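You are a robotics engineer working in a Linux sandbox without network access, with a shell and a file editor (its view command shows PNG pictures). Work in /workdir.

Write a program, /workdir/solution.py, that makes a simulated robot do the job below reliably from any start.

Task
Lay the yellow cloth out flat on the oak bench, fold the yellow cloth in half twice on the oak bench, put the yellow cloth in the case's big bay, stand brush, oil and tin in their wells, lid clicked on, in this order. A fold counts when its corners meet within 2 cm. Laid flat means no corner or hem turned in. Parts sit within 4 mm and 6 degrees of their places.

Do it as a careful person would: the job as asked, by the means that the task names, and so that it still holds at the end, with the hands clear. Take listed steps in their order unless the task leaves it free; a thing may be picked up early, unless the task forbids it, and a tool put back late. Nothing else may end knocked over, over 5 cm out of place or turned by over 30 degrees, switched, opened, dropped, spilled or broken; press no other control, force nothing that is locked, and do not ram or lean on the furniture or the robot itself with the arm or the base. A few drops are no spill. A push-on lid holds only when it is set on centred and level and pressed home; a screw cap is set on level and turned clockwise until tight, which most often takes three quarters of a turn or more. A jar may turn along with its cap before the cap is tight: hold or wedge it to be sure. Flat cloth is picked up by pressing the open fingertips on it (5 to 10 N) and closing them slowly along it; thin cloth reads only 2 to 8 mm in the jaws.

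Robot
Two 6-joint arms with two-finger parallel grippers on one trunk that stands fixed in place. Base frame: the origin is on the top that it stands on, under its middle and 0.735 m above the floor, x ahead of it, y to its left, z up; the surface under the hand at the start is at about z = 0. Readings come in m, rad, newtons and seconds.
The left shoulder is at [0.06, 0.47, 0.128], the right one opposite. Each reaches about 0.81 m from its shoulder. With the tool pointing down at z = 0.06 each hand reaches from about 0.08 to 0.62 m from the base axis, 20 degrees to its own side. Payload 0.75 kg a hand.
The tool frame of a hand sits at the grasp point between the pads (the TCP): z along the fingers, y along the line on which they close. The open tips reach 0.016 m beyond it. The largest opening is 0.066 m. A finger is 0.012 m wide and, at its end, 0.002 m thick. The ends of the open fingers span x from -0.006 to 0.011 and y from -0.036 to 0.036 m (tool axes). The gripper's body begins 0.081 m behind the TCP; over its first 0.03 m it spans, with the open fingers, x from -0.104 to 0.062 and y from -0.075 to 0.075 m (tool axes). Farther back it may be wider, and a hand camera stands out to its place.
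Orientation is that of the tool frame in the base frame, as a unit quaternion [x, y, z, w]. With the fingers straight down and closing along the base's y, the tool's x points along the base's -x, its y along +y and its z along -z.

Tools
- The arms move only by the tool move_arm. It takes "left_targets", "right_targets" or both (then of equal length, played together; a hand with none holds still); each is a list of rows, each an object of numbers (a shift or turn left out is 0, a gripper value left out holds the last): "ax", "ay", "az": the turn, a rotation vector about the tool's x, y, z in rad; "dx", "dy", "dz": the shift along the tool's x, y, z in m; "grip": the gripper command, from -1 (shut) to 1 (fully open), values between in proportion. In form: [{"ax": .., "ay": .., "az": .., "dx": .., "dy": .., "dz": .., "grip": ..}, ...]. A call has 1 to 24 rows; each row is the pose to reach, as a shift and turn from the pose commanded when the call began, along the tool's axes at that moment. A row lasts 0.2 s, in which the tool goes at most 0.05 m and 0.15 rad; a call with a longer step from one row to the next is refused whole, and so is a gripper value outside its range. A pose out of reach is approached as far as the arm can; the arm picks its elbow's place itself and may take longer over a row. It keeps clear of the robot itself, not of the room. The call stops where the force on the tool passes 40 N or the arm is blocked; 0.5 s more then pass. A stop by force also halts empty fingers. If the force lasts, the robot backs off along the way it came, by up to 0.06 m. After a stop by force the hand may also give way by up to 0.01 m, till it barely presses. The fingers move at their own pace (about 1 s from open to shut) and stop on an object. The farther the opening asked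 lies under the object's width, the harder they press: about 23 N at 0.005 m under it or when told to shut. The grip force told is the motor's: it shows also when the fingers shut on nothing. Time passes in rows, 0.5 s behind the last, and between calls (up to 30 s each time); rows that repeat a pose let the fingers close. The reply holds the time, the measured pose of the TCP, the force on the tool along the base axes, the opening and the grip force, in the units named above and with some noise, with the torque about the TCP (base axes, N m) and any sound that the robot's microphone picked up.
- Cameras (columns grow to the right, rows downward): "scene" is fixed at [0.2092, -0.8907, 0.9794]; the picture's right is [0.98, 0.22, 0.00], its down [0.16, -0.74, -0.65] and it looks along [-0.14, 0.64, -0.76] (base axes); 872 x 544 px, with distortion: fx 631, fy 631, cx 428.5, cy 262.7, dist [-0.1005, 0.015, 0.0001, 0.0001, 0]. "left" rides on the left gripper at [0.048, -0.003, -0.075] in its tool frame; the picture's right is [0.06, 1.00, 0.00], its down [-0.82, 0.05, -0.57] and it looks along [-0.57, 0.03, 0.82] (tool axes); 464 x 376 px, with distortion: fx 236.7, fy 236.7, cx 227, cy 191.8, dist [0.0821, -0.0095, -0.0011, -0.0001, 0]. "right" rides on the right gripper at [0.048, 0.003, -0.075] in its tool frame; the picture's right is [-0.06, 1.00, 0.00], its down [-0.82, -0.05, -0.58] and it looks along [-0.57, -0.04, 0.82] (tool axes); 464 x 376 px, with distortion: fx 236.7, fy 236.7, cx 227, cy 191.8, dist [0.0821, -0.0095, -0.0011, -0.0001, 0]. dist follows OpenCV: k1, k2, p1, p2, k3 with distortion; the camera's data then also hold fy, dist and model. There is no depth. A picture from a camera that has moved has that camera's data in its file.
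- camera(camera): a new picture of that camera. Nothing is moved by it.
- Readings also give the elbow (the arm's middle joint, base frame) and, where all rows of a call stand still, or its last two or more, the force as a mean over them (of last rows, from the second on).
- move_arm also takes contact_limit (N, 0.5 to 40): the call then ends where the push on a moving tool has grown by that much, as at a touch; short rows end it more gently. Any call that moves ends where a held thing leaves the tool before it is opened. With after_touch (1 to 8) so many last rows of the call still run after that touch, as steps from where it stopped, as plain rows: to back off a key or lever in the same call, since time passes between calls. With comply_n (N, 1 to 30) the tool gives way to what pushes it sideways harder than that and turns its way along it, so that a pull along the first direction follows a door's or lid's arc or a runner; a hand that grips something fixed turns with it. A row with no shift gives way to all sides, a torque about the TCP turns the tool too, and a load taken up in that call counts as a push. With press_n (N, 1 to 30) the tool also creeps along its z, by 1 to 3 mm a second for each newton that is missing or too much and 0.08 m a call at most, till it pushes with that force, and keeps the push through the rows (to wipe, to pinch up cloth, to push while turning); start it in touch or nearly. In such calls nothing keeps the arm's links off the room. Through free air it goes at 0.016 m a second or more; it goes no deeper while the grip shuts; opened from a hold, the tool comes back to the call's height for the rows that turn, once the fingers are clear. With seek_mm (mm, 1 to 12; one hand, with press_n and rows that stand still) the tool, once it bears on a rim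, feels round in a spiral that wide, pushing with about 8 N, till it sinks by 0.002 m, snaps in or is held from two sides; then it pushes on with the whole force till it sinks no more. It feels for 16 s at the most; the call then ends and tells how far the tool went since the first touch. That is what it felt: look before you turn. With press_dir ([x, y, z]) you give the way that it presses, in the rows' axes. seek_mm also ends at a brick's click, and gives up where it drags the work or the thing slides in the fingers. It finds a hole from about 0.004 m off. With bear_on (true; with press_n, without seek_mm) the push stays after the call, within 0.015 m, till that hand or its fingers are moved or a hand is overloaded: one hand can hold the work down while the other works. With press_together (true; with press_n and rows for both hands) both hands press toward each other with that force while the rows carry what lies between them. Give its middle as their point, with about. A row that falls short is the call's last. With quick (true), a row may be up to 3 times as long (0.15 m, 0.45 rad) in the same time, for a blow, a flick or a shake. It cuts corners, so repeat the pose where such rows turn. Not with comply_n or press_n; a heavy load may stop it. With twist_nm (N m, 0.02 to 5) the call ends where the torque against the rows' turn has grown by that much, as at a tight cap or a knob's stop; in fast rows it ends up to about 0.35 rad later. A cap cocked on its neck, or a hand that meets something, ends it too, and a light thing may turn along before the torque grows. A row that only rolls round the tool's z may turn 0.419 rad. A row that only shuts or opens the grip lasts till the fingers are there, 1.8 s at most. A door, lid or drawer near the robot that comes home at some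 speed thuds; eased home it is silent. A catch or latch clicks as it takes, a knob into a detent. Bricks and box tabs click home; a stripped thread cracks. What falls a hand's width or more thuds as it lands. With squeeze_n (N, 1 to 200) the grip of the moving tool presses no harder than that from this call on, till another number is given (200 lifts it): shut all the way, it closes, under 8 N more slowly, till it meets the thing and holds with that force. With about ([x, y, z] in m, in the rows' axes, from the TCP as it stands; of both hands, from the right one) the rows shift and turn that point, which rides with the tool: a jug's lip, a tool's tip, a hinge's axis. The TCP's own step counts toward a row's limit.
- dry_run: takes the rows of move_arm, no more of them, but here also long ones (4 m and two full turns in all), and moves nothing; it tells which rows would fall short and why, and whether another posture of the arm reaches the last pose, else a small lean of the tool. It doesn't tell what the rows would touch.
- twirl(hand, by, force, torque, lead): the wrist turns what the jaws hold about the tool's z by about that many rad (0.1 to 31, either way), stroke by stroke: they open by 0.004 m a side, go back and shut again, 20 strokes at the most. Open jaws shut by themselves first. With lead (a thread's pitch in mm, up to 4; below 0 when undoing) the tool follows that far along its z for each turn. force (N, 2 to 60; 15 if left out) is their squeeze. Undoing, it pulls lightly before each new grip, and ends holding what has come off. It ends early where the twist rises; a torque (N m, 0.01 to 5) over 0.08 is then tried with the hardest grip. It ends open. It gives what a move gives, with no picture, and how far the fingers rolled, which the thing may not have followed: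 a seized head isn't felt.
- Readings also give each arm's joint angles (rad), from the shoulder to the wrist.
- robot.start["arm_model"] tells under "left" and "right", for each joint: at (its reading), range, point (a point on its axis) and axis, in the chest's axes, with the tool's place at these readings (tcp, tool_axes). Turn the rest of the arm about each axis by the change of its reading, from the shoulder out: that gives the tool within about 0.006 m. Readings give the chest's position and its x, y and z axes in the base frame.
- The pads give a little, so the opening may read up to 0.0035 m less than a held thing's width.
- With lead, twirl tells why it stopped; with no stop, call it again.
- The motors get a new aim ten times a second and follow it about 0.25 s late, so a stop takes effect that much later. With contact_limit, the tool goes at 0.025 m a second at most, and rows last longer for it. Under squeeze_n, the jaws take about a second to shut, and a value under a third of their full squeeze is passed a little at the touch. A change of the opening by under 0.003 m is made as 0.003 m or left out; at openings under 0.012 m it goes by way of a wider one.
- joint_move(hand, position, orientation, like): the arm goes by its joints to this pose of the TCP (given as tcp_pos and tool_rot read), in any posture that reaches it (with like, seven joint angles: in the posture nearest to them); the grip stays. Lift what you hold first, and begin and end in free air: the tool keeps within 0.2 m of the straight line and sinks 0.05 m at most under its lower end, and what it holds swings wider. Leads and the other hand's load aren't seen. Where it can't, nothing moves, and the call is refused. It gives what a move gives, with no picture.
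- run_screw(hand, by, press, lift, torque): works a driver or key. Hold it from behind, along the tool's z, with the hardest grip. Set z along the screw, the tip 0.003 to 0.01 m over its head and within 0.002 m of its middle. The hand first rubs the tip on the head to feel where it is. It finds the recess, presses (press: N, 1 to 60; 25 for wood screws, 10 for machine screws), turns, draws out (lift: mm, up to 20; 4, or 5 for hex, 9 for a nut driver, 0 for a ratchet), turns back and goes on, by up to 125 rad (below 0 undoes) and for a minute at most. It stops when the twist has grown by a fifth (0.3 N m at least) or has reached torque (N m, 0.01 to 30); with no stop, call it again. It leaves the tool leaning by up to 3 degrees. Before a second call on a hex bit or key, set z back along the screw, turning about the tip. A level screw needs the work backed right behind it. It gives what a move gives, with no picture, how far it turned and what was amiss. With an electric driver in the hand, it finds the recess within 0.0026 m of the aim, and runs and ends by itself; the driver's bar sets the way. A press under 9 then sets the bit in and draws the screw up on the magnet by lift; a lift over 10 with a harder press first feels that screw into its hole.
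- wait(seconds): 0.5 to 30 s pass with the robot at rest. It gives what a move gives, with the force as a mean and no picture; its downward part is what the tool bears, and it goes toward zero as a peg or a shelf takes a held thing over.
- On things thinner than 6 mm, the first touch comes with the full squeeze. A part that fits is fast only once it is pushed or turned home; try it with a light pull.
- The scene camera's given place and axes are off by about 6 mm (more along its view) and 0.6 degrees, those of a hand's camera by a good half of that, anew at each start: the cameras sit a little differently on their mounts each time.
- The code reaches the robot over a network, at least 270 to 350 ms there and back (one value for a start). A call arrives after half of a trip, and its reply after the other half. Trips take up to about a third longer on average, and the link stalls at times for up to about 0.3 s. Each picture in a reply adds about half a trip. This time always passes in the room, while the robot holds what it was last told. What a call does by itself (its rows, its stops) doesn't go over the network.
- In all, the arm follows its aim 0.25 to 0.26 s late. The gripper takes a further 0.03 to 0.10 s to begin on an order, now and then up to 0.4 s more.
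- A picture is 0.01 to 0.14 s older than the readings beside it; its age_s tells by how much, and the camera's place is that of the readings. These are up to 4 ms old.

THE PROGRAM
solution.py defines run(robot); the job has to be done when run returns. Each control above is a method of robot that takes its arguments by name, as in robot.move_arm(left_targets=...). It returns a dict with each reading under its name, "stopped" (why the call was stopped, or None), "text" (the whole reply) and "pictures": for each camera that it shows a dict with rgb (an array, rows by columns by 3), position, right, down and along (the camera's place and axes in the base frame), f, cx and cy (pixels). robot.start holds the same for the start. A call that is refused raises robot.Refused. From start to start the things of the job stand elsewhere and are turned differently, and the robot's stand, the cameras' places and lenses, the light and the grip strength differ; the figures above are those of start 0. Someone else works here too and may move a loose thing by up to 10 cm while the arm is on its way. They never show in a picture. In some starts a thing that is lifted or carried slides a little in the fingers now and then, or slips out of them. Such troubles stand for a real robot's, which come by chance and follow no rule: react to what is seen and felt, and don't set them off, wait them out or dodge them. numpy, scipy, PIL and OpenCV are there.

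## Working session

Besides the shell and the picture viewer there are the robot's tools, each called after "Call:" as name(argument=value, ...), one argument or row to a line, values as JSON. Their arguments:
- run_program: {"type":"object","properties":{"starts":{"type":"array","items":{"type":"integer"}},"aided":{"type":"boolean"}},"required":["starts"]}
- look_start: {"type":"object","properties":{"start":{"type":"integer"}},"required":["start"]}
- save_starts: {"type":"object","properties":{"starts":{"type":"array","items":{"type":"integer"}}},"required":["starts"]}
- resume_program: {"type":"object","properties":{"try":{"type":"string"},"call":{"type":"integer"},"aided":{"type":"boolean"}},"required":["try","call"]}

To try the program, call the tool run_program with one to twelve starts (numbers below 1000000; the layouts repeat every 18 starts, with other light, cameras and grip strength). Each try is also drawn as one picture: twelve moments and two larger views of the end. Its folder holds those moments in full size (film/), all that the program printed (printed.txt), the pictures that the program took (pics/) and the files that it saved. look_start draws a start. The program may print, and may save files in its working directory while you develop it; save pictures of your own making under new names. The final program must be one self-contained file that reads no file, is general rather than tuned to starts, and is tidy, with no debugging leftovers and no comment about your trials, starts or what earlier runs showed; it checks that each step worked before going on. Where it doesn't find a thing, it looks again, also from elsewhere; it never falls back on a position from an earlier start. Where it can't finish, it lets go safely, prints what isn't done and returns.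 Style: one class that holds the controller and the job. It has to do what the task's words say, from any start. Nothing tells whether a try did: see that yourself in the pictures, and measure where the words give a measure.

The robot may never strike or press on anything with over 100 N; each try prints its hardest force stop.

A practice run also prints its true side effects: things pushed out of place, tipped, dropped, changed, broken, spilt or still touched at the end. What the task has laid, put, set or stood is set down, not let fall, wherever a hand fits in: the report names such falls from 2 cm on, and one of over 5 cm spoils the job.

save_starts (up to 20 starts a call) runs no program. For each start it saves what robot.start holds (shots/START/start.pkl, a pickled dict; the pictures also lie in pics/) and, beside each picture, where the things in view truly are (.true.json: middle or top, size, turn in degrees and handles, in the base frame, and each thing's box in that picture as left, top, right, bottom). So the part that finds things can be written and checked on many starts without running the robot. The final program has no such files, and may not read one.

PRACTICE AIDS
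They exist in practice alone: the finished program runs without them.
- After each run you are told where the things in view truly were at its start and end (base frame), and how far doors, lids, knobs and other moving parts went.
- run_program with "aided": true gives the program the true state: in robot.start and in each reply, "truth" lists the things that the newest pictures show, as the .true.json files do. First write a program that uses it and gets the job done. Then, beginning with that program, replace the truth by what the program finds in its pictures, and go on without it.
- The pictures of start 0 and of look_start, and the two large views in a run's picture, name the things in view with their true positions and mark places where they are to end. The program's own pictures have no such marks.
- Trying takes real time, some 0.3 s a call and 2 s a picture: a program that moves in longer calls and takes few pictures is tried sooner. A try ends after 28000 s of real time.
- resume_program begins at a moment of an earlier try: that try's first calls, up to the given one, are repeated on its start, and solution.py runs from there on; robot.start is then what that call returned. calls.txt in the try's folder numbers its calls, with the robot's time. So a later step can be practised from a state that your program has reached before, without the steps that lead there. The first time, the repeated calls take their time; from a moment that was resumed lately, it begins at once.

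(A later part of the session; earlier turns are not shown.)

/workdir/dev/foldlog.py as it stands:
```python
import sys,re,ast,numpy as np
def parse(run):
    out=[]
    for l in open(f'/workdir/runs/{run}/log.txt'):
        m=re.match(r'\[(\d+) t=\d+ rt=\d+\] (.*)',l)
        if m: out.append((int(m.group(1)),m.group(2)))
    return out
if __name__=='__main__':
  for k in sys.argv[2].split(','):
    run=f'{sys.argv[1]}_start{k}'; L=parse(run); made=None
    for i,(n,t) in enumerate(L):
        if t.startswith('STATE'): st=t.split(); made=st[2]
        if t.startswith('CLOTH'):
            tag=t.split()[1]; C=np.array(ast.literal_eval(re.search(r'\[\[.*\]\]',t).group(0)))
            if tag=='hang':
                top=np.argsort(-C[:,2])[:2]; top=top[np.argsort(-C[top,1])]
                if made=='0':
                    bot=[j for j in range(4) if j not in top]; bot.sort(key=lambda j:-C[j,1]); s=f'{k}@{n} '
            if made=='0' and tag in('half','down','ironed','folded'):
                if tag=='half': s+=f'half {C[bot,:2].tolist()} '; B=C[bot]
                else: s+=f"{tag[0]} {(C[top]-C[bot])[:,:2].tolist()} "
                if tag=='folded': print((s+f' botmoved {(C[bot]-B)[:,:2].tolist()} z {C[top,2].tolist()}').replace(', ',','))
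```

Call:
run_program(
  starts=[0,1,2,3,4,5,7,11,12,14,15,16],
  aided=true,
)

```text
start 0: the program ran to its end; ended at 1572 s after 802 calls; force stops 0; side effects: none; picture: runs/078_start0/film.png
truly, at the start (base frame, m): yellow cloth middle [0.263, 0.084, 0.017], its own corners [[0.242, 0.12, 0.005], [0.179, 0.042, 0.001], [0.315, 0.001, 0.001], [0.354, 0.211, 0.001]], 30% lying open; oak bench top [0.225, 0.035, 0.0], turned -90.0 degrees; case's big bay top [0.287, -0.29, 0.005], turned -90.0 degrees; small wax tin middle [0.319, 0.235, 0.013], turned 169.0 degrees; small oil bottle middle [0.348, 0.383, 0.04], turned 137.0 degrees; round polish brush middle [0.129, 0.34, 0.032], turned -48.0 degrees; small wax tin lid middle [0.096, 0.184, 0.006], turned 71.0 degrees; small carton of corners middle [0.59, -0.481, 0.025], turned -86.0 degrees; small carton of zip pulls middle [0.59, -0.403, 0.029], turned -90.0 degrees; small carton of sliders middle [0.59, -0.325, 0.033], turned -93.0 degrees; care case middle [0.24, -0.29, 0.016], turned -90.0 degrees; small carton of toggles middle [0.59, 0.331, 0.025], turned -85.0 degrees; small carton of clasps middle [0.59, 0.409, 0.029], turned -93.0 degrees; small carton of strap ends middle [0.59, 0.487, 0.033], turned -91.0 degrees
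truly, at the end (base frame, m): yellow cloth middle [0.284, -0.295, 0.009], its own corners [[0.203, -0.215, 0.006], [0.206, -0.234, 0.006], [0.21, -0.231, 0.006], [0.213, -0.216, 0.013]], 26% lying open; oak bench top [0.225, 0.035, 0.0], turned -90.0 degrees; case's big bay top [0.286, -0.294, 0.005], turned -89.0 degrees; small wax tin middle [0.378, 0.501, 0.013], turned -143.0 degrees; small oil bottle middle [0.128, -0.301, 0.045], turned 90.0 degrees; round polish brush middle [0.128, -0.363, 0.037], turned -70.0 degrees; small wax tin lid middle [0.451, 0.401, 0.006], turned 41.0 degrees; small carton of strap ends middle [0.59, 0.487, 0.033], turned -91.0 degrees; small carton of clasps middle [0.59, 0.409, 0.029], turned -93.0 degrees; small carton of key rings middle [0.59, 0.565, 0.025], turned -86.0 degrees; small carton of corners middle [0.59, -0.481, 0.025], turned -86.0 degrees; small carton of toggles middle [0.59, 0.331, 0.025], turned -85.0 degrees; small carton of zip pulls middle [0.59, -0.403, 0.029], turned -90.0 degrees; small carton of sliders middle [0.59, -0.325, 0.033], turned -93.0 degrees; care case middle [0.239, -0.294, 0.016], turned -89.0 degrees
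Stopped: time. Not packed: tin, lid.

start 1: the program ran to its end; ended at 1530 s after 785 calls; force stops 0; side effects: none; picture: runs/078_start1/film.png
truly, at the start (base frame, m): yellow cloth middle [0.249, 0.031, 0.011], its own corners [[0.173, 0.045, 0.001], [0.193, -0.045, 0.001], [0.315, -0.023, 0.004], [0.277, 0.191, 0.001]], 33% lying open; oak bench top [0.225, 0.035, 0.0], turned -90.0 degrees; case's big bay top [0.287, -0.29, 0.005], turned -90.0 degrees; small wax tin middle [0.006, 0.218, 0.013], turned -139.0 degrees; small oil bottle middle [0.153, 0.14, 0.04], turned -56.0 degrees; round polish brush middle [0.242, 0.228, 0.032], turned -42.0 degrees; small wax tin lid middle [0.231, 0.431, 0.006], turned 65.0 degrees; small carton of corners middle [0.59, -0.481, 0.025], turned -86.0 degrees; small carton of zip pulls middle [0.59, -0.403, 0.029], turned -90.0 degrees; small carton of sliders middle [0.59, -0.325, 0.033], turned -93.0 degrees; care case middle [0.24, -0.29, 0.016], turned -90.0 degrees; small carton of toggles middle [0.59, 0.331, 0.025], turned -85.0 degrees; small carton of clasps middle [0.59, 0.409, 0.029], turned -93.0 degrees; small carton of strap ends middle [0.59, 0.487, 0.033], turned -91.0 degrees
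truly, at the end (base frame, m): yellow cloth middle [0.279, -0.297, 0.008], its own corners [[0.202, -0.225, 0.011], [0.208, -0.224, 0.01], [0.199, -0.228, 0.017], [0.197, -0.228, 0.01]], 27% lying open; oak bench top [0.225, 0.035, 0.0], turned -90.0 degrees; case's big bay top [0.286, -0.291, 0.005], turned -90.0 degrees; small oil bottle middle [0.128, -0.296, 0.045], turned -44.0 degrees; round polish brush middle [0.128, -0.359, 0.037], turned -75.0 degrees; small wax tin lid middle [0.127, -0.225, 0.026], turned -26.0 degrees; small carton of clasps middle [0.59, 0.409, 0.029], turned -93.0 degrees; small carton of key rings middle [0.59, 0.565, 0.025], turned -86.0 degrees; small carton of corners middle [0.59, -0.481, 0.025], turned -86.0 degrees; small carton of toggles middle [0.59, 0.331, 0.025], turned -85.0 degrees; small carton of zip pulls middle [0.59, -0.403, 0.029], turned -90.0 degrees; small carton of sliders middle [0.59, -0.325, 0.033], turned -93.0 degrees; care case middle [0.239, -0.292, 0.016], turned -90.0 degrees

start 2: the program ran to its end; ended at 1392 s after 609 calls; force stops 0; side effects: none; picture: runs/078_start2/film.png
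truly, at the start (base frame, m): yellow cloth middle [0.191, 0.071, 0.016], its own corners [[0.175, 0.096, 0.001], [0.123, 0.018, 0.001], [0.254, -0.007, 0.001], [0.268, 0.199, 0.002]], 30% lying open; case's big bay top [0.287, -0.29, 0.005], turned -90.0 degrees; small wax tin middle [0.169, 0.306, 0.013], turned -39.0 degrees; small oil bottle middle [0.013, 0.286, 0.04], turned 151.0 degrees; round polish brush middle [0.383, 0.238, 0.032], turned 80.0 degrees; small wax tin lid middle [0.306, 0.433, 0.006], turned -13.0 degrees; small carton of corners middle [0.59, -0.481, 0.025], turned -86.0 degrees; small carton of zip pulls middle [0.59, -0.403, 0.029], turned -90.0 degrees; small carton of sliders middle [0.59, -0.325, 0.033], turned -93.0 degrees; small carton of clasps middle [0.59, 0.409, 0.029], turned -93.0 degrees; small carton of toggles middle [0.59, 0.331, 0.025], turned -85.0 degrees; small carton of strap ends middle [0.59, 0.487, 0.033], turned -91.0 degrees; care case middle [0.24, -0.29, 0.016], turned -90.0 degrees; small carton of key rings middle [0.59, 0.565, 0.025], turned -86.0 degrees
truly, at the end (base frame, m): yellow cloth middle [0.257, 0.042, 0.017], its own corners [[0.279, 0.045, 0.012], [0.236, 0.071, 0.012], [0.295, 0.11, 0.001], [0.361, 0.066, 0.001]], 22% lying open; oak bench top [0.225, 0.035, 0.0], turned -90.0 degrees; case's big bay top [0.287, -0.29, 0.005], turned -90.0 degrees; small wax tin middle [0.397, 0.401, 0.013], turned 14.0 degrees; small wax tin lid middle [0.306, 0.433, 0.006], turned -13.0 degrees; small carton of strap ends middle [0.59, 0.487, 0.033], turned -91.0 degrees; small carton of clasps middle [0.59, 0.409, 0.029], turned -93.0 degrees; small carton of key rings middle [0.59, 0.565, 0.025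], turned -86.0 degrees; small carton of toggles middle [0.59, 0.331, 0.025], turned -85.0 degrees; small carton of corners middle [0.59, -0.481, 0.025], turned -86.0 degrees; small carton of zip pulls middle [0.59, -0.403, 0.029], turned -90.0 degrees; small carton of sliders middle [0.59, -0.325, 0.033], turned -93.0 degrees; care case middle [0.24, -0.29, 0.016], turned -90.0 degrees
Stopped: time. Not packed: cloth, brush, oil, tin, lid.

start 3: the program ran to its end; ended at 1355 s after 588 calls; force stops 0; side effects: none; picture: runs/078_start3/film.png
truly, at the start (base frame, m): yellow cloth middle [0.19, 0.047, 0.019], its own corners [[0.139, 0.078, 0.001], [0.138, -0.014, 0.001], [0.257, 0.028, 0.001], [0.238, 0.2, 0.001]], 28% lying open; oak bench top [0.225, 0.035, 0.0], turned -90.0 degrees; case's big bay top [0.287, -0.29, 0.005], turned -90.0 degrees; small wax tin middle [0.013, 0.24, 0.013], turned -141.0 degrees; small oil bottle middle [0.24, 0.362, 0.04], turned -108.0 degrees; round polish brush middle [0.26, 0.246, 0.032], turned 51.0 degrees; small wax tin lid middle [0.233, 0.436, 0.006], turned -157.0 degrees; small carton of corners middle [0.59, -0.481, 0.025], turned -86.0 degrees; small carton of zip pulls middle [0.59, -0.403, 0.029], turned -90.0 degrees; small carton of sliders middle [0.59, -0.325, 0.033], turned -93.0 degrees; care case middle [0.24, -0.29, 0.016], turned -90.0 degrees; small carton of toggles middle [0.59, 0.331, 0.025], turned -85.0 degrees; small carton of clasps middle [0.59, 0.409, 0.029], turned -93.0 degrees; small carton of strap ends middle [0.59, 0.487, 0.033], turned -91.0 degrees; small carton of key rings middle [0.59, 0.565, 0.025], turned -86.0 degrees
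truly, at the end (base frame, m): yellow cloth middle [0.21, 0.026, 0.021], its own corners [[0.246, 0.091, 0.001], [0.267, 0.042, 0.001], [0.297, 0.038, 0.002], [0.179, 0.062, 0.019]], 16% lying open; oak bench top [0.225, 0.035, 0.0], turned -90.0 degrees; case's big bay top [0.287, -0.29, 0.005], turned -90.0 degrees; small wax tin middle [0.326, 0.497, 0.013], turned -47.0 degrees; small oil bottle middle [0.24, 0.362, 0.04], turned -108.0 degrees; round polish brush middle [0.348, 0.399, 0.032], turned 86.0 degrees; small wax tin lid middle [0.233, 0.436, 0.006], turned -157.0 degrees; small carton of strap ends middle [0.59, 0.487, 0.033], turned -91.0 degrees; small carton of clasps middle [0.59, 0.409, 0.029], turned -93.0 degrees; small carton of key rings middle [0.59, 0.565, 0.025], turned -86.0 degrees; small carton of corners middle [0.59, -0.481, 0.025], turned -86.0 degrees; small carton of toggles middle [0.59, 0.331, 0.025], turned -85.0 degrees; small carton of zip pulls middle [0.59, -0.403, 0.029], turned -90.0 degrees; small carton of sliders middle [0.59, -0.325, 0.033], turned -93.0 degrees; care case middle [0.24, -0.29, 0.016], turned -90.0 degrees
Stopped: time. Not packed: cloth, brush, oil, tin, lid.

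start 4: the program ran to its end; ended at 826 s after 372 calls; force stops 0; side effects: care cloth is still touched; picture: runs/078_start4/film.png
truly, at the start (base frame, m): yellow cloth middle [0.21, 0.066, 0.022], its own corners [[0.178, 0.1, 0.001], [0.143, -0.011, 0.001], [0.245, 0.009, 0.001], [0.289, 0.169, 0.001]], 26% lying open; oak bench top [0.225, 0.035, 0.0], turned -90.0 degrees; case's big bay top [0.287, -0.29, 0.005], turned -90.0 degrees; small wax tin middle [0.179, 0.327, 0.013], turned 1.0 degrees; small oil bottle middle [0.396, 0.329, 0.04], turned -97.0 degrees; round polish brush middle [0.12, 0.235, 0.032], turned 133.0 degrees; small wax tin lid middle [0.021, 0.256, 0.006], turned -70.0 degrees; small carton of corners middle [0.59, -0.481, 0.025], turned -86.0 degrees; small carton of zip pulls middle [0.59, -0.403, 0.029], turned -90.0 degrees; small carton of sliders middle [0.59, -0.325, 0.033], turned -93.0 degrees; care case middle [0.24, -0.29, 0.016], turned -90.0 degrees; small carton of toggles middle [0.59, 0.331, 0.025], turned -85.0 degrees
truly, at the end (base frame, m): yellow cloth middle [0.448, -0.452, 0.05], its own corners [[0.5, -0.268, 0.011], [0.531, -0.551, 0.007], [0.402, -0.576, 0.221], [0.361, -0.376, 0.053]], 46% lying open; oak bench top [0.225, 0.035, 0.0], turned -90.0 degrees; case's big bay top [0.287, -0.29, 0.005], turned -90.0 degrees; small wax tin middle [0.179, 0.327, 0.013], turned 1.0 degrees; small oil bottle middle [0.402, 0.399, 0.04], turned -87.0 degrees; round polish brush middle [0.274, 0.399, 0.032], turned 176.0 degrees; small wax tin lid middle [0.281, 0.498, 0.006], turned 61.0 degrees; small carton of strap ends middle [0.59, 0.487, 0.033], turned -91.0 degrees; small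 carton of clasps middle [0.59, 0.409, 0.029], turned -93.0 degrees; small carton of key rings middle [0.59, 0.565, 0.025], turned -86.0 degrees; small carton of corners middle [0.59, -0.481, 0.025], turned -86.0 degrees; small carton of toggles middle [0.59, 0.331, 0.025], turned -85.0 degrees; small carton of zip pulls middle [0.59, -0.403, 0.029], turned -90.0 degrees; small carton of sliders middle [0.59, -0.325, 0.033], turned -93.0 degrees; care case middle [0.24, -0.29, 0.016], turned -90.0 degrees
Stopped: the cloth was not found. Not packed: cloth, brush, oil, tin, lid.

start 5: the program ran to its end; ended at 1412 s after 604 calls; force stops 1, the hardest at 53 N; side effects: none; picture: runs/078_start5/film.png
truly, at the start (base frame, m): yellow cloth middle [0.269, 0.05, 0.014], its own corners [[0.238, 0.076, 0.001], [0.211, -0.003, 0.001], [0.359, 0.028, 0.001], [0.29, 0.2, 0.002]], 33% lying open; case's big bay top [0.287, -0.29, 0.005], turned -90.0 degrees; small wax tin middle [0.04, 0.143, 0.013], turned -170.0 degrees; small oil bottle middle [0.092, 0.254, 0.04], turned -79.0 degrees; round polish brush middle [0.123, 0.165, 0.032], turned 13.0 degrees; small wax tin lid middle [0.352, 0.395, 0.006], turned 38.0 degrees; small carton of corners middle [0.59, -0.481, 0.025], turned -86.0 degrees; small carton of zip pulls middle [0.59, -0.403, 0.029], turned -90.0 degrees; small carton of sliders middle [0.59, -0.325, 0.033], turned -93.0 degrees; small carton of toggles middle [0.59, 0.331, 0.025], turned -85.0 degrees; care case middle [0.24, -0.29, 0.016], turned -90.0 degrees; small carton of clasps middle [0.59, 0.409, 0.029], turned -93.0 degrees; small carton of strap ends middle [0.59, 0.487, 0.033], turned -91.0 degrees
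truly, at the end (base frame, m): yellow cloth middle [0.292, 0.036, 0.002], its own corners [[0.439, -0.128, 0.007], [0.144, -0.098, 0.001], [0.146, 0.199, 0.002], [0.426, 0.162, 0.001]], 95% lying open; oak bench top [0.225, 0.035, 0.0], turned -90.0 degrees; small wax tin middle [0.441, 0.401, 0.013], turned -124.0 degrees; small oil bottle middle [0.267, 0.451, 0.04], turned -6.0 degrees; round polish brush middle [0.367, 0.5, 0.032], turned 97.0 degrees; small wax tin lid middle [0.352, 0.395, 0.006], turned 38.0 degrees; small carton of strap ends middle [0.59, 0.487, 0.033], turned -91.0 degrees; small carton of clasps middle [0.59, 0.409, 0.029], turned -93.0 degrees; small carton of key rings middle [0.59, 0.565, 0.025], turned -86.0 degrees; small carton of corners middle [0.59, -0.481, 0.025], turned -86.0 degrees; small carton of toggles middle [0.59, 0.331, 0.025], turned -85.0 degrees; small carton of zip pulls middle [0.59, -0.403, 0.029], turned -90.0 degrees; small carton of sliders middle [0.59, -0.325, 0.033], turned -93.0 degrees; care case middle [0.24, -0.29, 0.016], turned -90.0 degrees
Stopped: time. Not packed: cloth, brush, oil, tin, lid.

start 7: the program ran to its end; ended at 1409 s after 773 calls; force stops 0; side effects: none; picture: runs/078_start7/film.png
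truly, at the start (base frame, m): yellow cloth middle [0.212, 0.015, 0.014], its own corners [[0.174, 0.025, 0.001], [0.156, -0.068, 0.001], [0.34, -0.016, 0.001], [0.203, 0.177, 0.001]], 37% lying open; oak bench top [0.225, 0.035, 0.0], turned -90.0 degrees; case's big bay top [0.287, -0.29, 0.005], turned -90.0 degrees; small wax tin middle [0.245, 0.31, 0.013], turned -106.0 degrees; small oil bottle middle [0.242, 0.413, 0.04], turned 41.0 degrees; round polish brush middle [0.06, 0.328, 0.032], turned -37.0 degrees; small wax tin lid middle [0.359, 0.243, 0.006], turned 74.0 degrees; small carton of corners middle [0.59, -0.481, 0.025], turned -86.0 degrees; small carton of zip pulls middle [0.59, -0.403, 0.029], turned -90.0 degrees; small carton of sliders middle [0.59, -0.325, 0.033], turned -93.0 degrees; care case middle [0.24, -0.29, 0.016], turned -90.0 degrees; small carton of toggles middle [0.59, 0.331, 0.025], turned -85.0 degrees
truly, at the end (base frame, m): yellow cloth middle [0.284, -0.283, 0.008], its own corners [[0.211, -0.209, 0.006], [0.212, -0.209, 0.006], [0.203, -0.21, 0.019], [0.207, -0.21, 0.011]], 25% lying open; oak bench top [0.225, 0.035, 0.0], turned -90.0 degrees; case's big bay top [0.288, -0.288, 0.005], turned -90.0 degrees; small oil bottle middle [0.129, -0.291, 0.045], turned -4.0 degrees; round polish brush middle [0.129, -0.354, 0.037], turned -34.0 degrees; small wax tin lid middle [0.13, -0.22, 0.026], turned 15.0 degrees; small carton of strap ends middle [0.59, 0.487, 0.033], turned -91.0 degrees; small carton of clasps middle [0.59, 0.409, 0.029], turned -93.0 degrees; small carton of key rings middle [0.59, 0.565, 0.025], turned -86.0 degrees; small carton of corners middle [0.59, -0.481, 0.025], turned -86.0 degrees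; small carton of toggles middle [0.59, 0.331, 0.025], turned -85.0 degrees; small carton of zip pulls middle [0.59, -0.403, 0.029], turned -90.0 degrees; small carton of sliders middle [0.59, -0.325, 0.033], turned -93.0 degrees; care case middle [0.241, -0.288, 0.016], turned -90.0 degrees

start 11: the program ran to its end; ended at 1485 s after 838 calls; force stops 0; side effects: none; picture: runs/078_start11/film.png
truly, at the start (base frame, m): yellow cloth middle [0.262, 0.014, 0.014], its own corners [[0.227, 0.037, 0.001], [0.194, -0.055, 0.001], [0.356, -0.072, 0.001], [0.321, 0.162, 0.001]], 34% lying open; oak bench top [0.225, 0.035, 0.0], turned -90.0 degrees; case's big bay top [0.287, -0.29, 0.005], turned -90.0 degrees; small wax tin middle [0.248, 0.258, 0.013], turned -9.0 degrees; small oil bottle middle [0.001, 0.182, 0.04], turned 151.0 degrees; round polish brush middle [0.134, 0.104, 0.032], turned 6.0 degrees; small wax tin lid middle [0.45, 0.129, 0.006], turned -77.0 degrees; small carton of corners middle [0.59, -0.481, 0.025], turned -86.0 degrees; small carton of zip pulls middle [0.59, -0.403, 0.029], turned -90.0 degrees; small carton of sliders middle [0.59, -0.325, 0.033], turned -93.0 degrees; care case middle [0.24, -0.29, 0.016], turned -90.0 degrees; small carton of toggles middle [0.59, 0.331, 0.025], turned -85.0 degrees; small carton of clasps middle [0.59, 0.409, 0.029], turned -93.0 degrees
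truly, at the end (base frame, m): yellow cloth middle [0.281, -0.294, 0.008], its own corners [[0.208, -0.217, 0.006], [0.21, -0.218, 0.011], [0.207, -0.212, 0.012], [0.207, -0.228, 0.015]], 27% lying open; oak bench top [0.225, 0.035, 0.0], turned -90.0 degrees; case's big bay top [0.285, -0.293, 0.005], turned -90.0 degrees; small wax tin middle [0.126, -0.228, 0.018], turned -57.0 degrees; small oil bottle middle [0.127, -0.297, 0.045], turned -164.0 degrees; round polish brush middle [0.126, -0.361, 0.037], turned 0.0 degrees; small wax tin lid middle [0.126, -0.228, 0.026], turned -68.0 degrees; small carton of strap ends middle [0.59, 0.487, 0.033], turned -91.0 degrees; small carton of clasps middle [0.59, 0.409, 0.029], turned -93.0 degrees; small carton of key rings middle [0.59, 0.565, 0.025], turned -86.0 degrees; small carton of corners middle [0.59, -0.481, 0.025], turned -86.0 degrees; small carton of toggles middle [0.59, 0.331, 0.025], turned -85.0 degrees; small carton of zip pulls middle [0.59, -0.403, 0.029], turned -90.0 degrees; small carton of sliders middle [0.59, -0.325, 0.033], turned -93.0 degrees; care case middle [0.238, -0.293, 0.016], turned -90.0 degrees

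start 12: the program ran to its end; ended at 1893 s after 1031 calls; force stops 0; side effects: none; picture: runs/078_start12/film.png
truly, at the start (base frame, m): yellow cloth middle [0.286, 0.046, 0.013], its own corners [[0.247, 0.059, 0.001], [0.229, -0.032, 0.001], [0.37, -0.006, 0.001], [0.307, 0.205, 0.001]], 35% lying open; oak bench top [0.225, 0.035, 0.0], turned -90.0 degrees; case's big bay top [0.287, -0.29, 0.005], turned -90.0 degrees; small wax tin middle [0.012, 0.25, 0.013], turned 136.0 degrees; small oil bottle middle [0.212, 0.328, 0.04], turned 148.0 degrees; round polish brush middle [0.36, 0.214, 0.032], turned 44.0 degrees; small wax tin lid middle [0.218, 0.407, 0.006], turned -63.0 degrees; small carton of corners middle [0.59, -0.481, 0.025], turned -86.0 degrees; small carton of zip pulls middle [0.59, -0.403, 0.029], turned -90.0 degrees; small carton of sliders middle [0.59, -0.325, 0.033], turned -93.0 degrees; care case middle [0.24, -0.29, 0.016], turned -90.0 degrees; small carton of toggles middle [0.59, 0.331, 0.025], turned -85.0 degrees
truly, at the end (base frame, m): yellow cloth middle [0.278, -0.283, 0.008], its own corners [[0.204, -0.205, 0.01], [0.212, -0.202, 0.019], [0.204, -0.215, 0.015], [0.205, -0.209, 0.006]], 26% lying open; oak bench top [0.225, 0.035, 0.0], turned -90.0 degrees; case's big bay top [0.287, -0.289, 0.005], turned -90.0 degrees; small wax tin middle [0.129, -0.222, 0.018], turned 142.0 degrees; small oil bottle middle [0.128, -0.293, 0.045], turned 126.0 degrees; round polish brush middle [0.129, -0.356, 0.037], turned -2.0 degrees; small wax tin lid middle [0.129, -0.222, 0.026], turned 43.0 degrees; small carton of key rings middle [0.59, 0.565, 0.025], turned -86.0 degrees; small carton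 of corners middle [0.59, -0.481, 0.025], turned -86.0 degrees; small carton of toggles middle [0.59, 0.331, 0.025], turned -85.0 degrees; small carton of zip pulls middle [0.59, -0.403, 0.029], turned -90.0 degrees; small carton of sliders middle [0.59, -0.325, 0.033], turned -93.0 degrees; care case middle [0.24, -0.289, 0.016], turned -90.0 degrees

start 14: the program ran to its end; ended at 1498 s after 660 calls; force stops 1, the hardest at 40 N; side effects: none; picture: runs/078_start14/film.png
truly, at the start (base frame, m): yellow cloth middle [0.25, 0.006, 0.016], its own corners [[0.222, 0.043, 0.001], [0.184, -0.024, 0.001], [0.31, -0.057, 0.001], [0.319, 0.133, 0.002]], 30% lying open; oak bench top [0.225, 0.035, 0.0], turned -90.0 degrees; case's big bay top [0.287, -0.29, 0.005], turned -90.0 degrees; small wax tin middle [0.15, 0.326, 0.013], turned -158.0 degrees; small oil bottle middle [0.229, 0.303, 0.04], turned -89.0 degrees; round polish brush middle [0.45, 0.31, 0.032], turned 25.0 degrees; small wax tin lid middle [0.22, 0.422, 0.006], turned -60.0 degrees; small carton of corners middle [0.59, -0.481, 0.025], turned -86.0 degrees; small carton of zip pulls middle [0.59, -0.403, 0.029], turned -90.0 degrees; small carton of sliders middle [0.59, -0.325, 0.033], turned -93.0 degrees; care case middle [0.24, -0.29, 0.016], turned -90.0 degrees; small carton of toggles middle [0.59, 0.331, 0.025], turned -85.0 degrees; small carton of clasps middle [0.59, 0.409, 0.029], turned -93.0 degrees
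truly, at the end (base frame, m): yellow cloth middle [0.263, -0.012, 0.003], its own corners [[0.171, 0.023, 0.002], [0.186, 0.025, 0.003], [0.168, 0.054, 0.001], [0.18, 0.06, 0.009]], 26% lying open; oak bench top [0.225, 0.035, 0.0], turned -90.0 degrees; case's big bay top [0.287, -0.294, 0.005], turned -91.0 degrees; small wax tin middle [0.15, 0.326, 0.013], turned -158.0 degrees; small oil bottle middle [0.279, 0.5, 0.04], turned -37.0 degrees; round polish brush middle [0.454, 0.401, 0.032], turned 37.0 degrees; small wax tin lid middle [0.22, 0.422, 0.006], turned -60.0 degrees; small carton of strap ends middle [0.59, 0.487, 0.033], turned -91.0 degrees; small carton of clasps middle [0.59, 0.409, 0.029], turned -93.0 degrees; small carton of key rings middle [0.59, 0.565, 0.025], turned -86.0 degrees; small carton of corners middle [0.59, -0.481, 0.025], turned -86.0 degrees; small carton of toggles middle [0.59, 0.331, 0.025], turned -85.0 degrees; small carton of zip pulls middle [0.59, -0.403, 0.029], turned -90.0 degrees; small carton of sliders middle [0.59, -0.325, 0.033], turned -93.0 degrees; care case middle [0.24, -0.294, 0.016], turned -91.0 degrees
Stopped: time. Not packed: cloth, brush, oil, tin, lid.

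start 15: the program ran to its end; ended at 1337 s after 781 calls; force stops 0; side effects: none; picture: runs/078_start15/film.png
truly, at the start (base frame, m): yellow cloth middle [0.221, 0.058, 0.013], its own corners [[0.186, 0.065, 0.001], [0.171, -0.03, 0.001], [0.294, -0.008, 0.001], [0.244, 0.217, 0.001]], 34% lying open; oak bench top [0.225, 0.035, 0.0], turned -90.0 degrees; case's big bay top [0.287, -0.29, 0.005], turned -90.0 degrees; small wax tin middle [0.024, 0.211, 0.013], turned -126.0 degrees; small oil bottle middle [0.14, 0.307, 0.04], turned 14.0 degrees; round polish brush middle [0.306, 0.376, 0.032], turned -52.0 degrees; small wax tin lid middle [0.407, 0.239, 0.006], turned 48.0 degrees; small carton of corners middle [0.59, -0.481, 0.025], turned -86.0 degrees; small carton of zip pulls middle [0.59, -0.403, 0.029], turned -90.0 degrees; small carton of toggles middle [0.59, 0.331, 0.025], turned -85.0 degrees; small carton of sliders middle [0.59, -0.325, 0.033], turned -93.0 degrees; small carton of clasps middle [0.59, 0.409, 0.029], turned -93.0 degrees; small carton of strap ends middle [0.59, 0.487, 0.033], turned -91.0 degrees; care case middle [0.24, -0.29, 0.016], turned -90.0 degrees; small carton of key rings middle [0.59, 0.565, 0.025], turned -86.0 degrees
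truly, at the end (base frame, m): yellow cloth middle [0.282, -0.283, 0.009], its own corners [[0.196, -0.218, 0.015], [0.217, -0.208, 0.006], [0.197, -0.212, 0.008], [0.204, -0.209, 0.009]], 25% lying open; oak bench top [0.225, 0.035, 0.0], turned -90.0 degrees; case's big bay top [0.287, -0.29, 0.005], turned -90.0 degrees; small wax tin middle [0.128, -0.223, 0.018], turned -124.0 degrees; small oil bottle middle [0.129, -0.294, 0.045], turned 121.0 degrees; round polish brush middle [0.129, -0.356, 0.037], turned -99.0 degrees; small wax tin lid middle [0.128, -0.223, 0.026], turned 83.0 degrees; small carton of strap ends middle [0.59, 0.487, 0.033], turned -91.0 degrees; small carton of clasps middle [0.59, 0.409, 0.029], turned -93.0 degrees; small carton of key rings middle [0.59, 0.565, 0.025], turned -86.0 degrees; small carton of corners middle [0.59, -0.481, 0.025], turned -86.0 degrees; small carton of toggles middle [0.59, 0.331, 0.025], turned -85.0 degrees; small carton of zip pulls middle [0.59, -0.403, 0.029], turned -90.0 degrees; small carton of sliders middle [0.59, -0.325, 0.033], turned -93.0 degrees; care case middle [0.24, -0.29, 0.016], turned -90.0 degrees

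start 16: the program ran to its end; ended at 1531 s after 691 calls; force stops 1, the hardest at 43 N; side effects: none; picture: runs/078_start16/film.png
truly, at the start (base frame, m): yellow cloth middle [0.207, 0.034, 0.018], its own corners [[0.17, 0.054, 0.001], [0.142, -0.036, 0.001], [0.284, -0.022, 0.001], [0.258, 0.148, 0.001]], 29% lying open; oak bench top [0.225, 0.035, 0.0], turned -90.0 degrees; case's big bay top [0.287, -0.29, 0.005], turned -90.0 degrees; small wax tin middle [0.412, 0.4, 0.013], turned 70.0 degrees; small oil bottle middle [0.214, 0.296, 0.04], turned 73.0 degrees; round polish brush middle [0.236, 0.213, 0.032], turned -108.0 degrees; small wax tin lid middle [0.378, 0.292, 0.006], turned 43.0 degrees; small carton of corners middle [0.59, -0.481, 0.025], turned -86.0 degrees; small carton of zip pulls middle [0.59, -0.403, 0.029], turned -90.0 degrees; small carton of sliders middle [0.59, -0.325, 0.033], turned -93.0 degrees; care case middle [0.24, -0.29, 0.016], turned -90.0 degrees; small carton of toggles middle [0.59, 0.331, 0.025], turned -85.0 degrees; small carton of clasps middle [0.59, 0.409, 0.029], turned -93.0 degrees
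truly, at the end (base frame, m): yellow cloth middle [0.278, -0.008, 0.004], its own corners [[0.189, 0.03, 0.001], [0.191, 0.037, 0.001], [0.171, 0.043, 0.001], [0.179, 0.044, 0.008]], 26% lying open; oak bench top [0.225, 0.035, 0.0], turned -90.0 degrees; case's big bay top [0.287, -0.29, 0.005], turned -90.0 degrees; small wax tin middle [0.412, 0.4, 0.013], turned 70.0 degrees; small oil bottle middle [0.274, 0.399, 0.04], turned 103.0 degrees; round polish brush middle [0.277, 0.499, 0.032], turned -45.0 degrees; small wax tin lid middle [0.339, 0.367, 0.006], turned 62.0 degrees; small carton of strap ends middle [0.59, 0.487, 0.033], turned -91.0 degrees; small carton of clasps middle [0.59, 0.409, 0.029], turned -93.0 degrees; small carton of key rings middle [0.59, 0.565, 0.025], turned -86.0 degrees; small carton of corners middle [0.59, -0.481, 0.025], turned -86.0 degrees; small carton of toggles middle [0.59, 0.331, 0.025], turned -85.0 degrees; small carton of zip pulls middle [0.59, -0.403, 0.029], turned -90.0 degrees; small carton of sliders middle [0.59, -0.325, 0.033], turned -93.0 degrees; care case middle [0.24, -0.29, 0.016], turned -90.0 degrees
Stopped: time. Not packed: cloth, brush, oil, tin, lid.
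```

```bash
cd /workdir/dev; python3 ev.py 078 2>&1 | fold -w 250
```

```text
0 |@113 30 |@144 79 |@182 97 b[5,9,3,17] str1/1 |@206 97 S0 b[1,4,9,4] F:[22,10] |@248 50 S1 slid:[22,10] |@262 51 S1 |@271 51 S1 |@283 24 |@323 56 |@356 78 |@391 94 b[19,3,23,6] str2/2 |@431 95 S0 b[1,1,14,5] F:[13,5] |@474 50 S1 slid:[17,3] |@487 5
0 S1 F:38 |@519 24 S2 slid:37 |@538 25 S2 str1/1 >35 |@553 26 S2 raised:37 in:18 bay:19 |@574 26 S2 IN BAY True
1 |@92 33 |@125 91 b[13,37,13,3] |@159 84 |@187 84 |@217 69 |@244 73 |@259 21 |@305 51 |@342 98 S0 b[5,9,4,14] str1/1 |@365 96 S0 b[5,8,3,4] F:[14,6] |@407 50 S1 F:12 |@439 27 S2 slid:10 |@459 27 S2 str1/1 >7 |@474 26 S2 raised:8 in:12 bay:12 |@495 2
6 S2 IN BAY True
2 |@73 30 |@106 44 |@141 90 b[5,4,17,18] |@177 87 |@212 97 S0 b[8,4,15,10] str1/1 |@234 96 S0 b[8,2,7,13] F:[4,15] |@276 51 S1 F:227 |@308 28 S2 slid:228 |@327 30 S2 str1/1 >233 |@342 28 S2 |@345 28 |@356 19 |@396 34 |@432 43 |@464 89 b[8,25,5,14] |@
499 82 |@530 80 |@564 79 |@598 76
3 |@66 28 |@96 47 |@131 92 S0 b[8,2,0,10] F:[6,13] |@173 50 S1 F:26 |@206 25 S2 slid:15 |@226 25 S2 str1/1 >17 |@243 24 S2 |@246 24 S2 |@257 28 |@278 26 |@308 61 |@339 91 b[4,53,7,24] str2/2 |@372 93 b[2,42,7,22] str2/2 |@406 93 b[2,42,6,23] |@437 73
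 |@467 81 |@501 93 b[15,12,4,14] str2/2 |@534 94 b[3,10,5,3] |@566 80 |@578 20 S2
4 |@94 26 |@131 42 |@168 85 |@204 89 b[6,2,8,13] |@239 72 miss |@283 97 b[14,4,28,8] str2/2 |@315 96 b[4,1,29,9] str1/1 |@338 96 b[4,2,32,6]
5 |@85 33 |@123 52 |@155 92 b[1,9,6,8] |@188 87 str1/1 |@211 86 |@246 99 S0 b[10,6,7,4] F:[14,4] |@289 50 S1 F:49 |@322 26 S2 slid:37 |@345 27 S2 str1/1 >32 |@363 25 S2 |@370 25 S2 |@384 24 miss miss miss |@411 25 |@453 40 |@486 49 |@511 54 |@541 66 
|@577 97 b[16,6,19,3] str2/2
7 |@104 37 |@138 48 |@168 70 |@204 88 |@242 89 b[8,3,1,7] |@277 77 |@315 99 S0 b[3,5,5,8] F:[7,6] |@357 50 S1 F:28 |@389 25 S2 slid:23 |@409 27 S2 str1/1 >24 |@424 27 S2 raised:20 in:8 bay:9 |@445 25 S2 IN BAY True
11 |@111 34 |@145 88 |@183 97 S0 b[8,5,15,4] str1/1 |@207 96 S0 b[1,9,4,9] F:[14,12] |@250 50 S1 F:24 |@284 26 S2 slid:19 |@302 26 S2 str1/1 >10 |@317 25 S2 raised:10 in:16 bay:17 |@338 26 S2 IN BAY True
12 |@92 35 |@128 45 |@169 97 S0 b[1,5,8,6] F:[18,17] |@212 49 S1 F:52 |@245 24 S2 slid:65 |@265 24 S2 str1/1 >39 |@280 24 S2 |@283 24 S2 |@296 24 |@333 65 |@371 96 S0 b[5,6,2,15] str1/1 |@393 93 S0 b[1,5,8,9] miss F:[10,11] |@441 49 S1 F:23 |@474 25 
S2 slid:22 |@494 25 S2 str1/1 >20 |@509 25 S2 raised:20 in:15 bay:15 |@530 26 S2 IN BAY True
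14 |@77 30 miss miss |@122 62 |@156 96 S0 b[15,3,10,1] str1/1 |@176 96 S0 b[3,13,5,7] F:[18,18] |@221 50 S1 slid:[18,18] |@237 51 S1 F:22 |@270 26 S2 slid:26 |@290 26 S2 str1/1 >27 |@307 25 S2 raised:27 in:34 bay:34 |@329 26 S2 IN BAY False |@332 26 
S2 |@348 26 |@387 39 |@419 57 |@459 89 b[5,5,8,15] |@492 81 |@526 98 S0 b[11,12,5,9] str1/1 |@549 95 S0 b[9,6,7,9] F:[14,11] |@592 49 S1 F:41 |@625 25 S2 slid:46 |@643 26 S2 str1/1 >38 |@658 26 S2
15 |@87 34 |@132 97 S0 b[3,3,6,10] F:[12,3] |@174 49 S1 slid:[13,2] |@188 49 S1 F:30 |@220 26 S2 slid:30 |@240 27 S2 str1/1 >28 |@258 27 S2 raised:25 in:21 bay:23 |@279 25 S2 IN BAY True
16 |@90 28 |@127 50 miss |@173 96 S0 b[6,4,5,5] F:[18,14] |@215 49 S1 F:21 |@248 26 S2 slid:25 |@266 27 S2 str1/1 >32 |@281 27 |@284 27 miss |@297 27 miss |@311 28 miss |@325 28 |@338 30 |@378 48 S1 |@392 28 |@428 48 |@462 90 b[10,13,7,10] |@498 77 |
@533 97 b[23,7,12,3] str2/2 |@567 95 S0 b[7,0,3,7] F:[18,11] |@610 50 S1 slid:[19,10] |@623 50 S1 F:66 |@655 25 S2 slid:69 |@674 26 S2 str1/1 >22 |@689 26 S2
```

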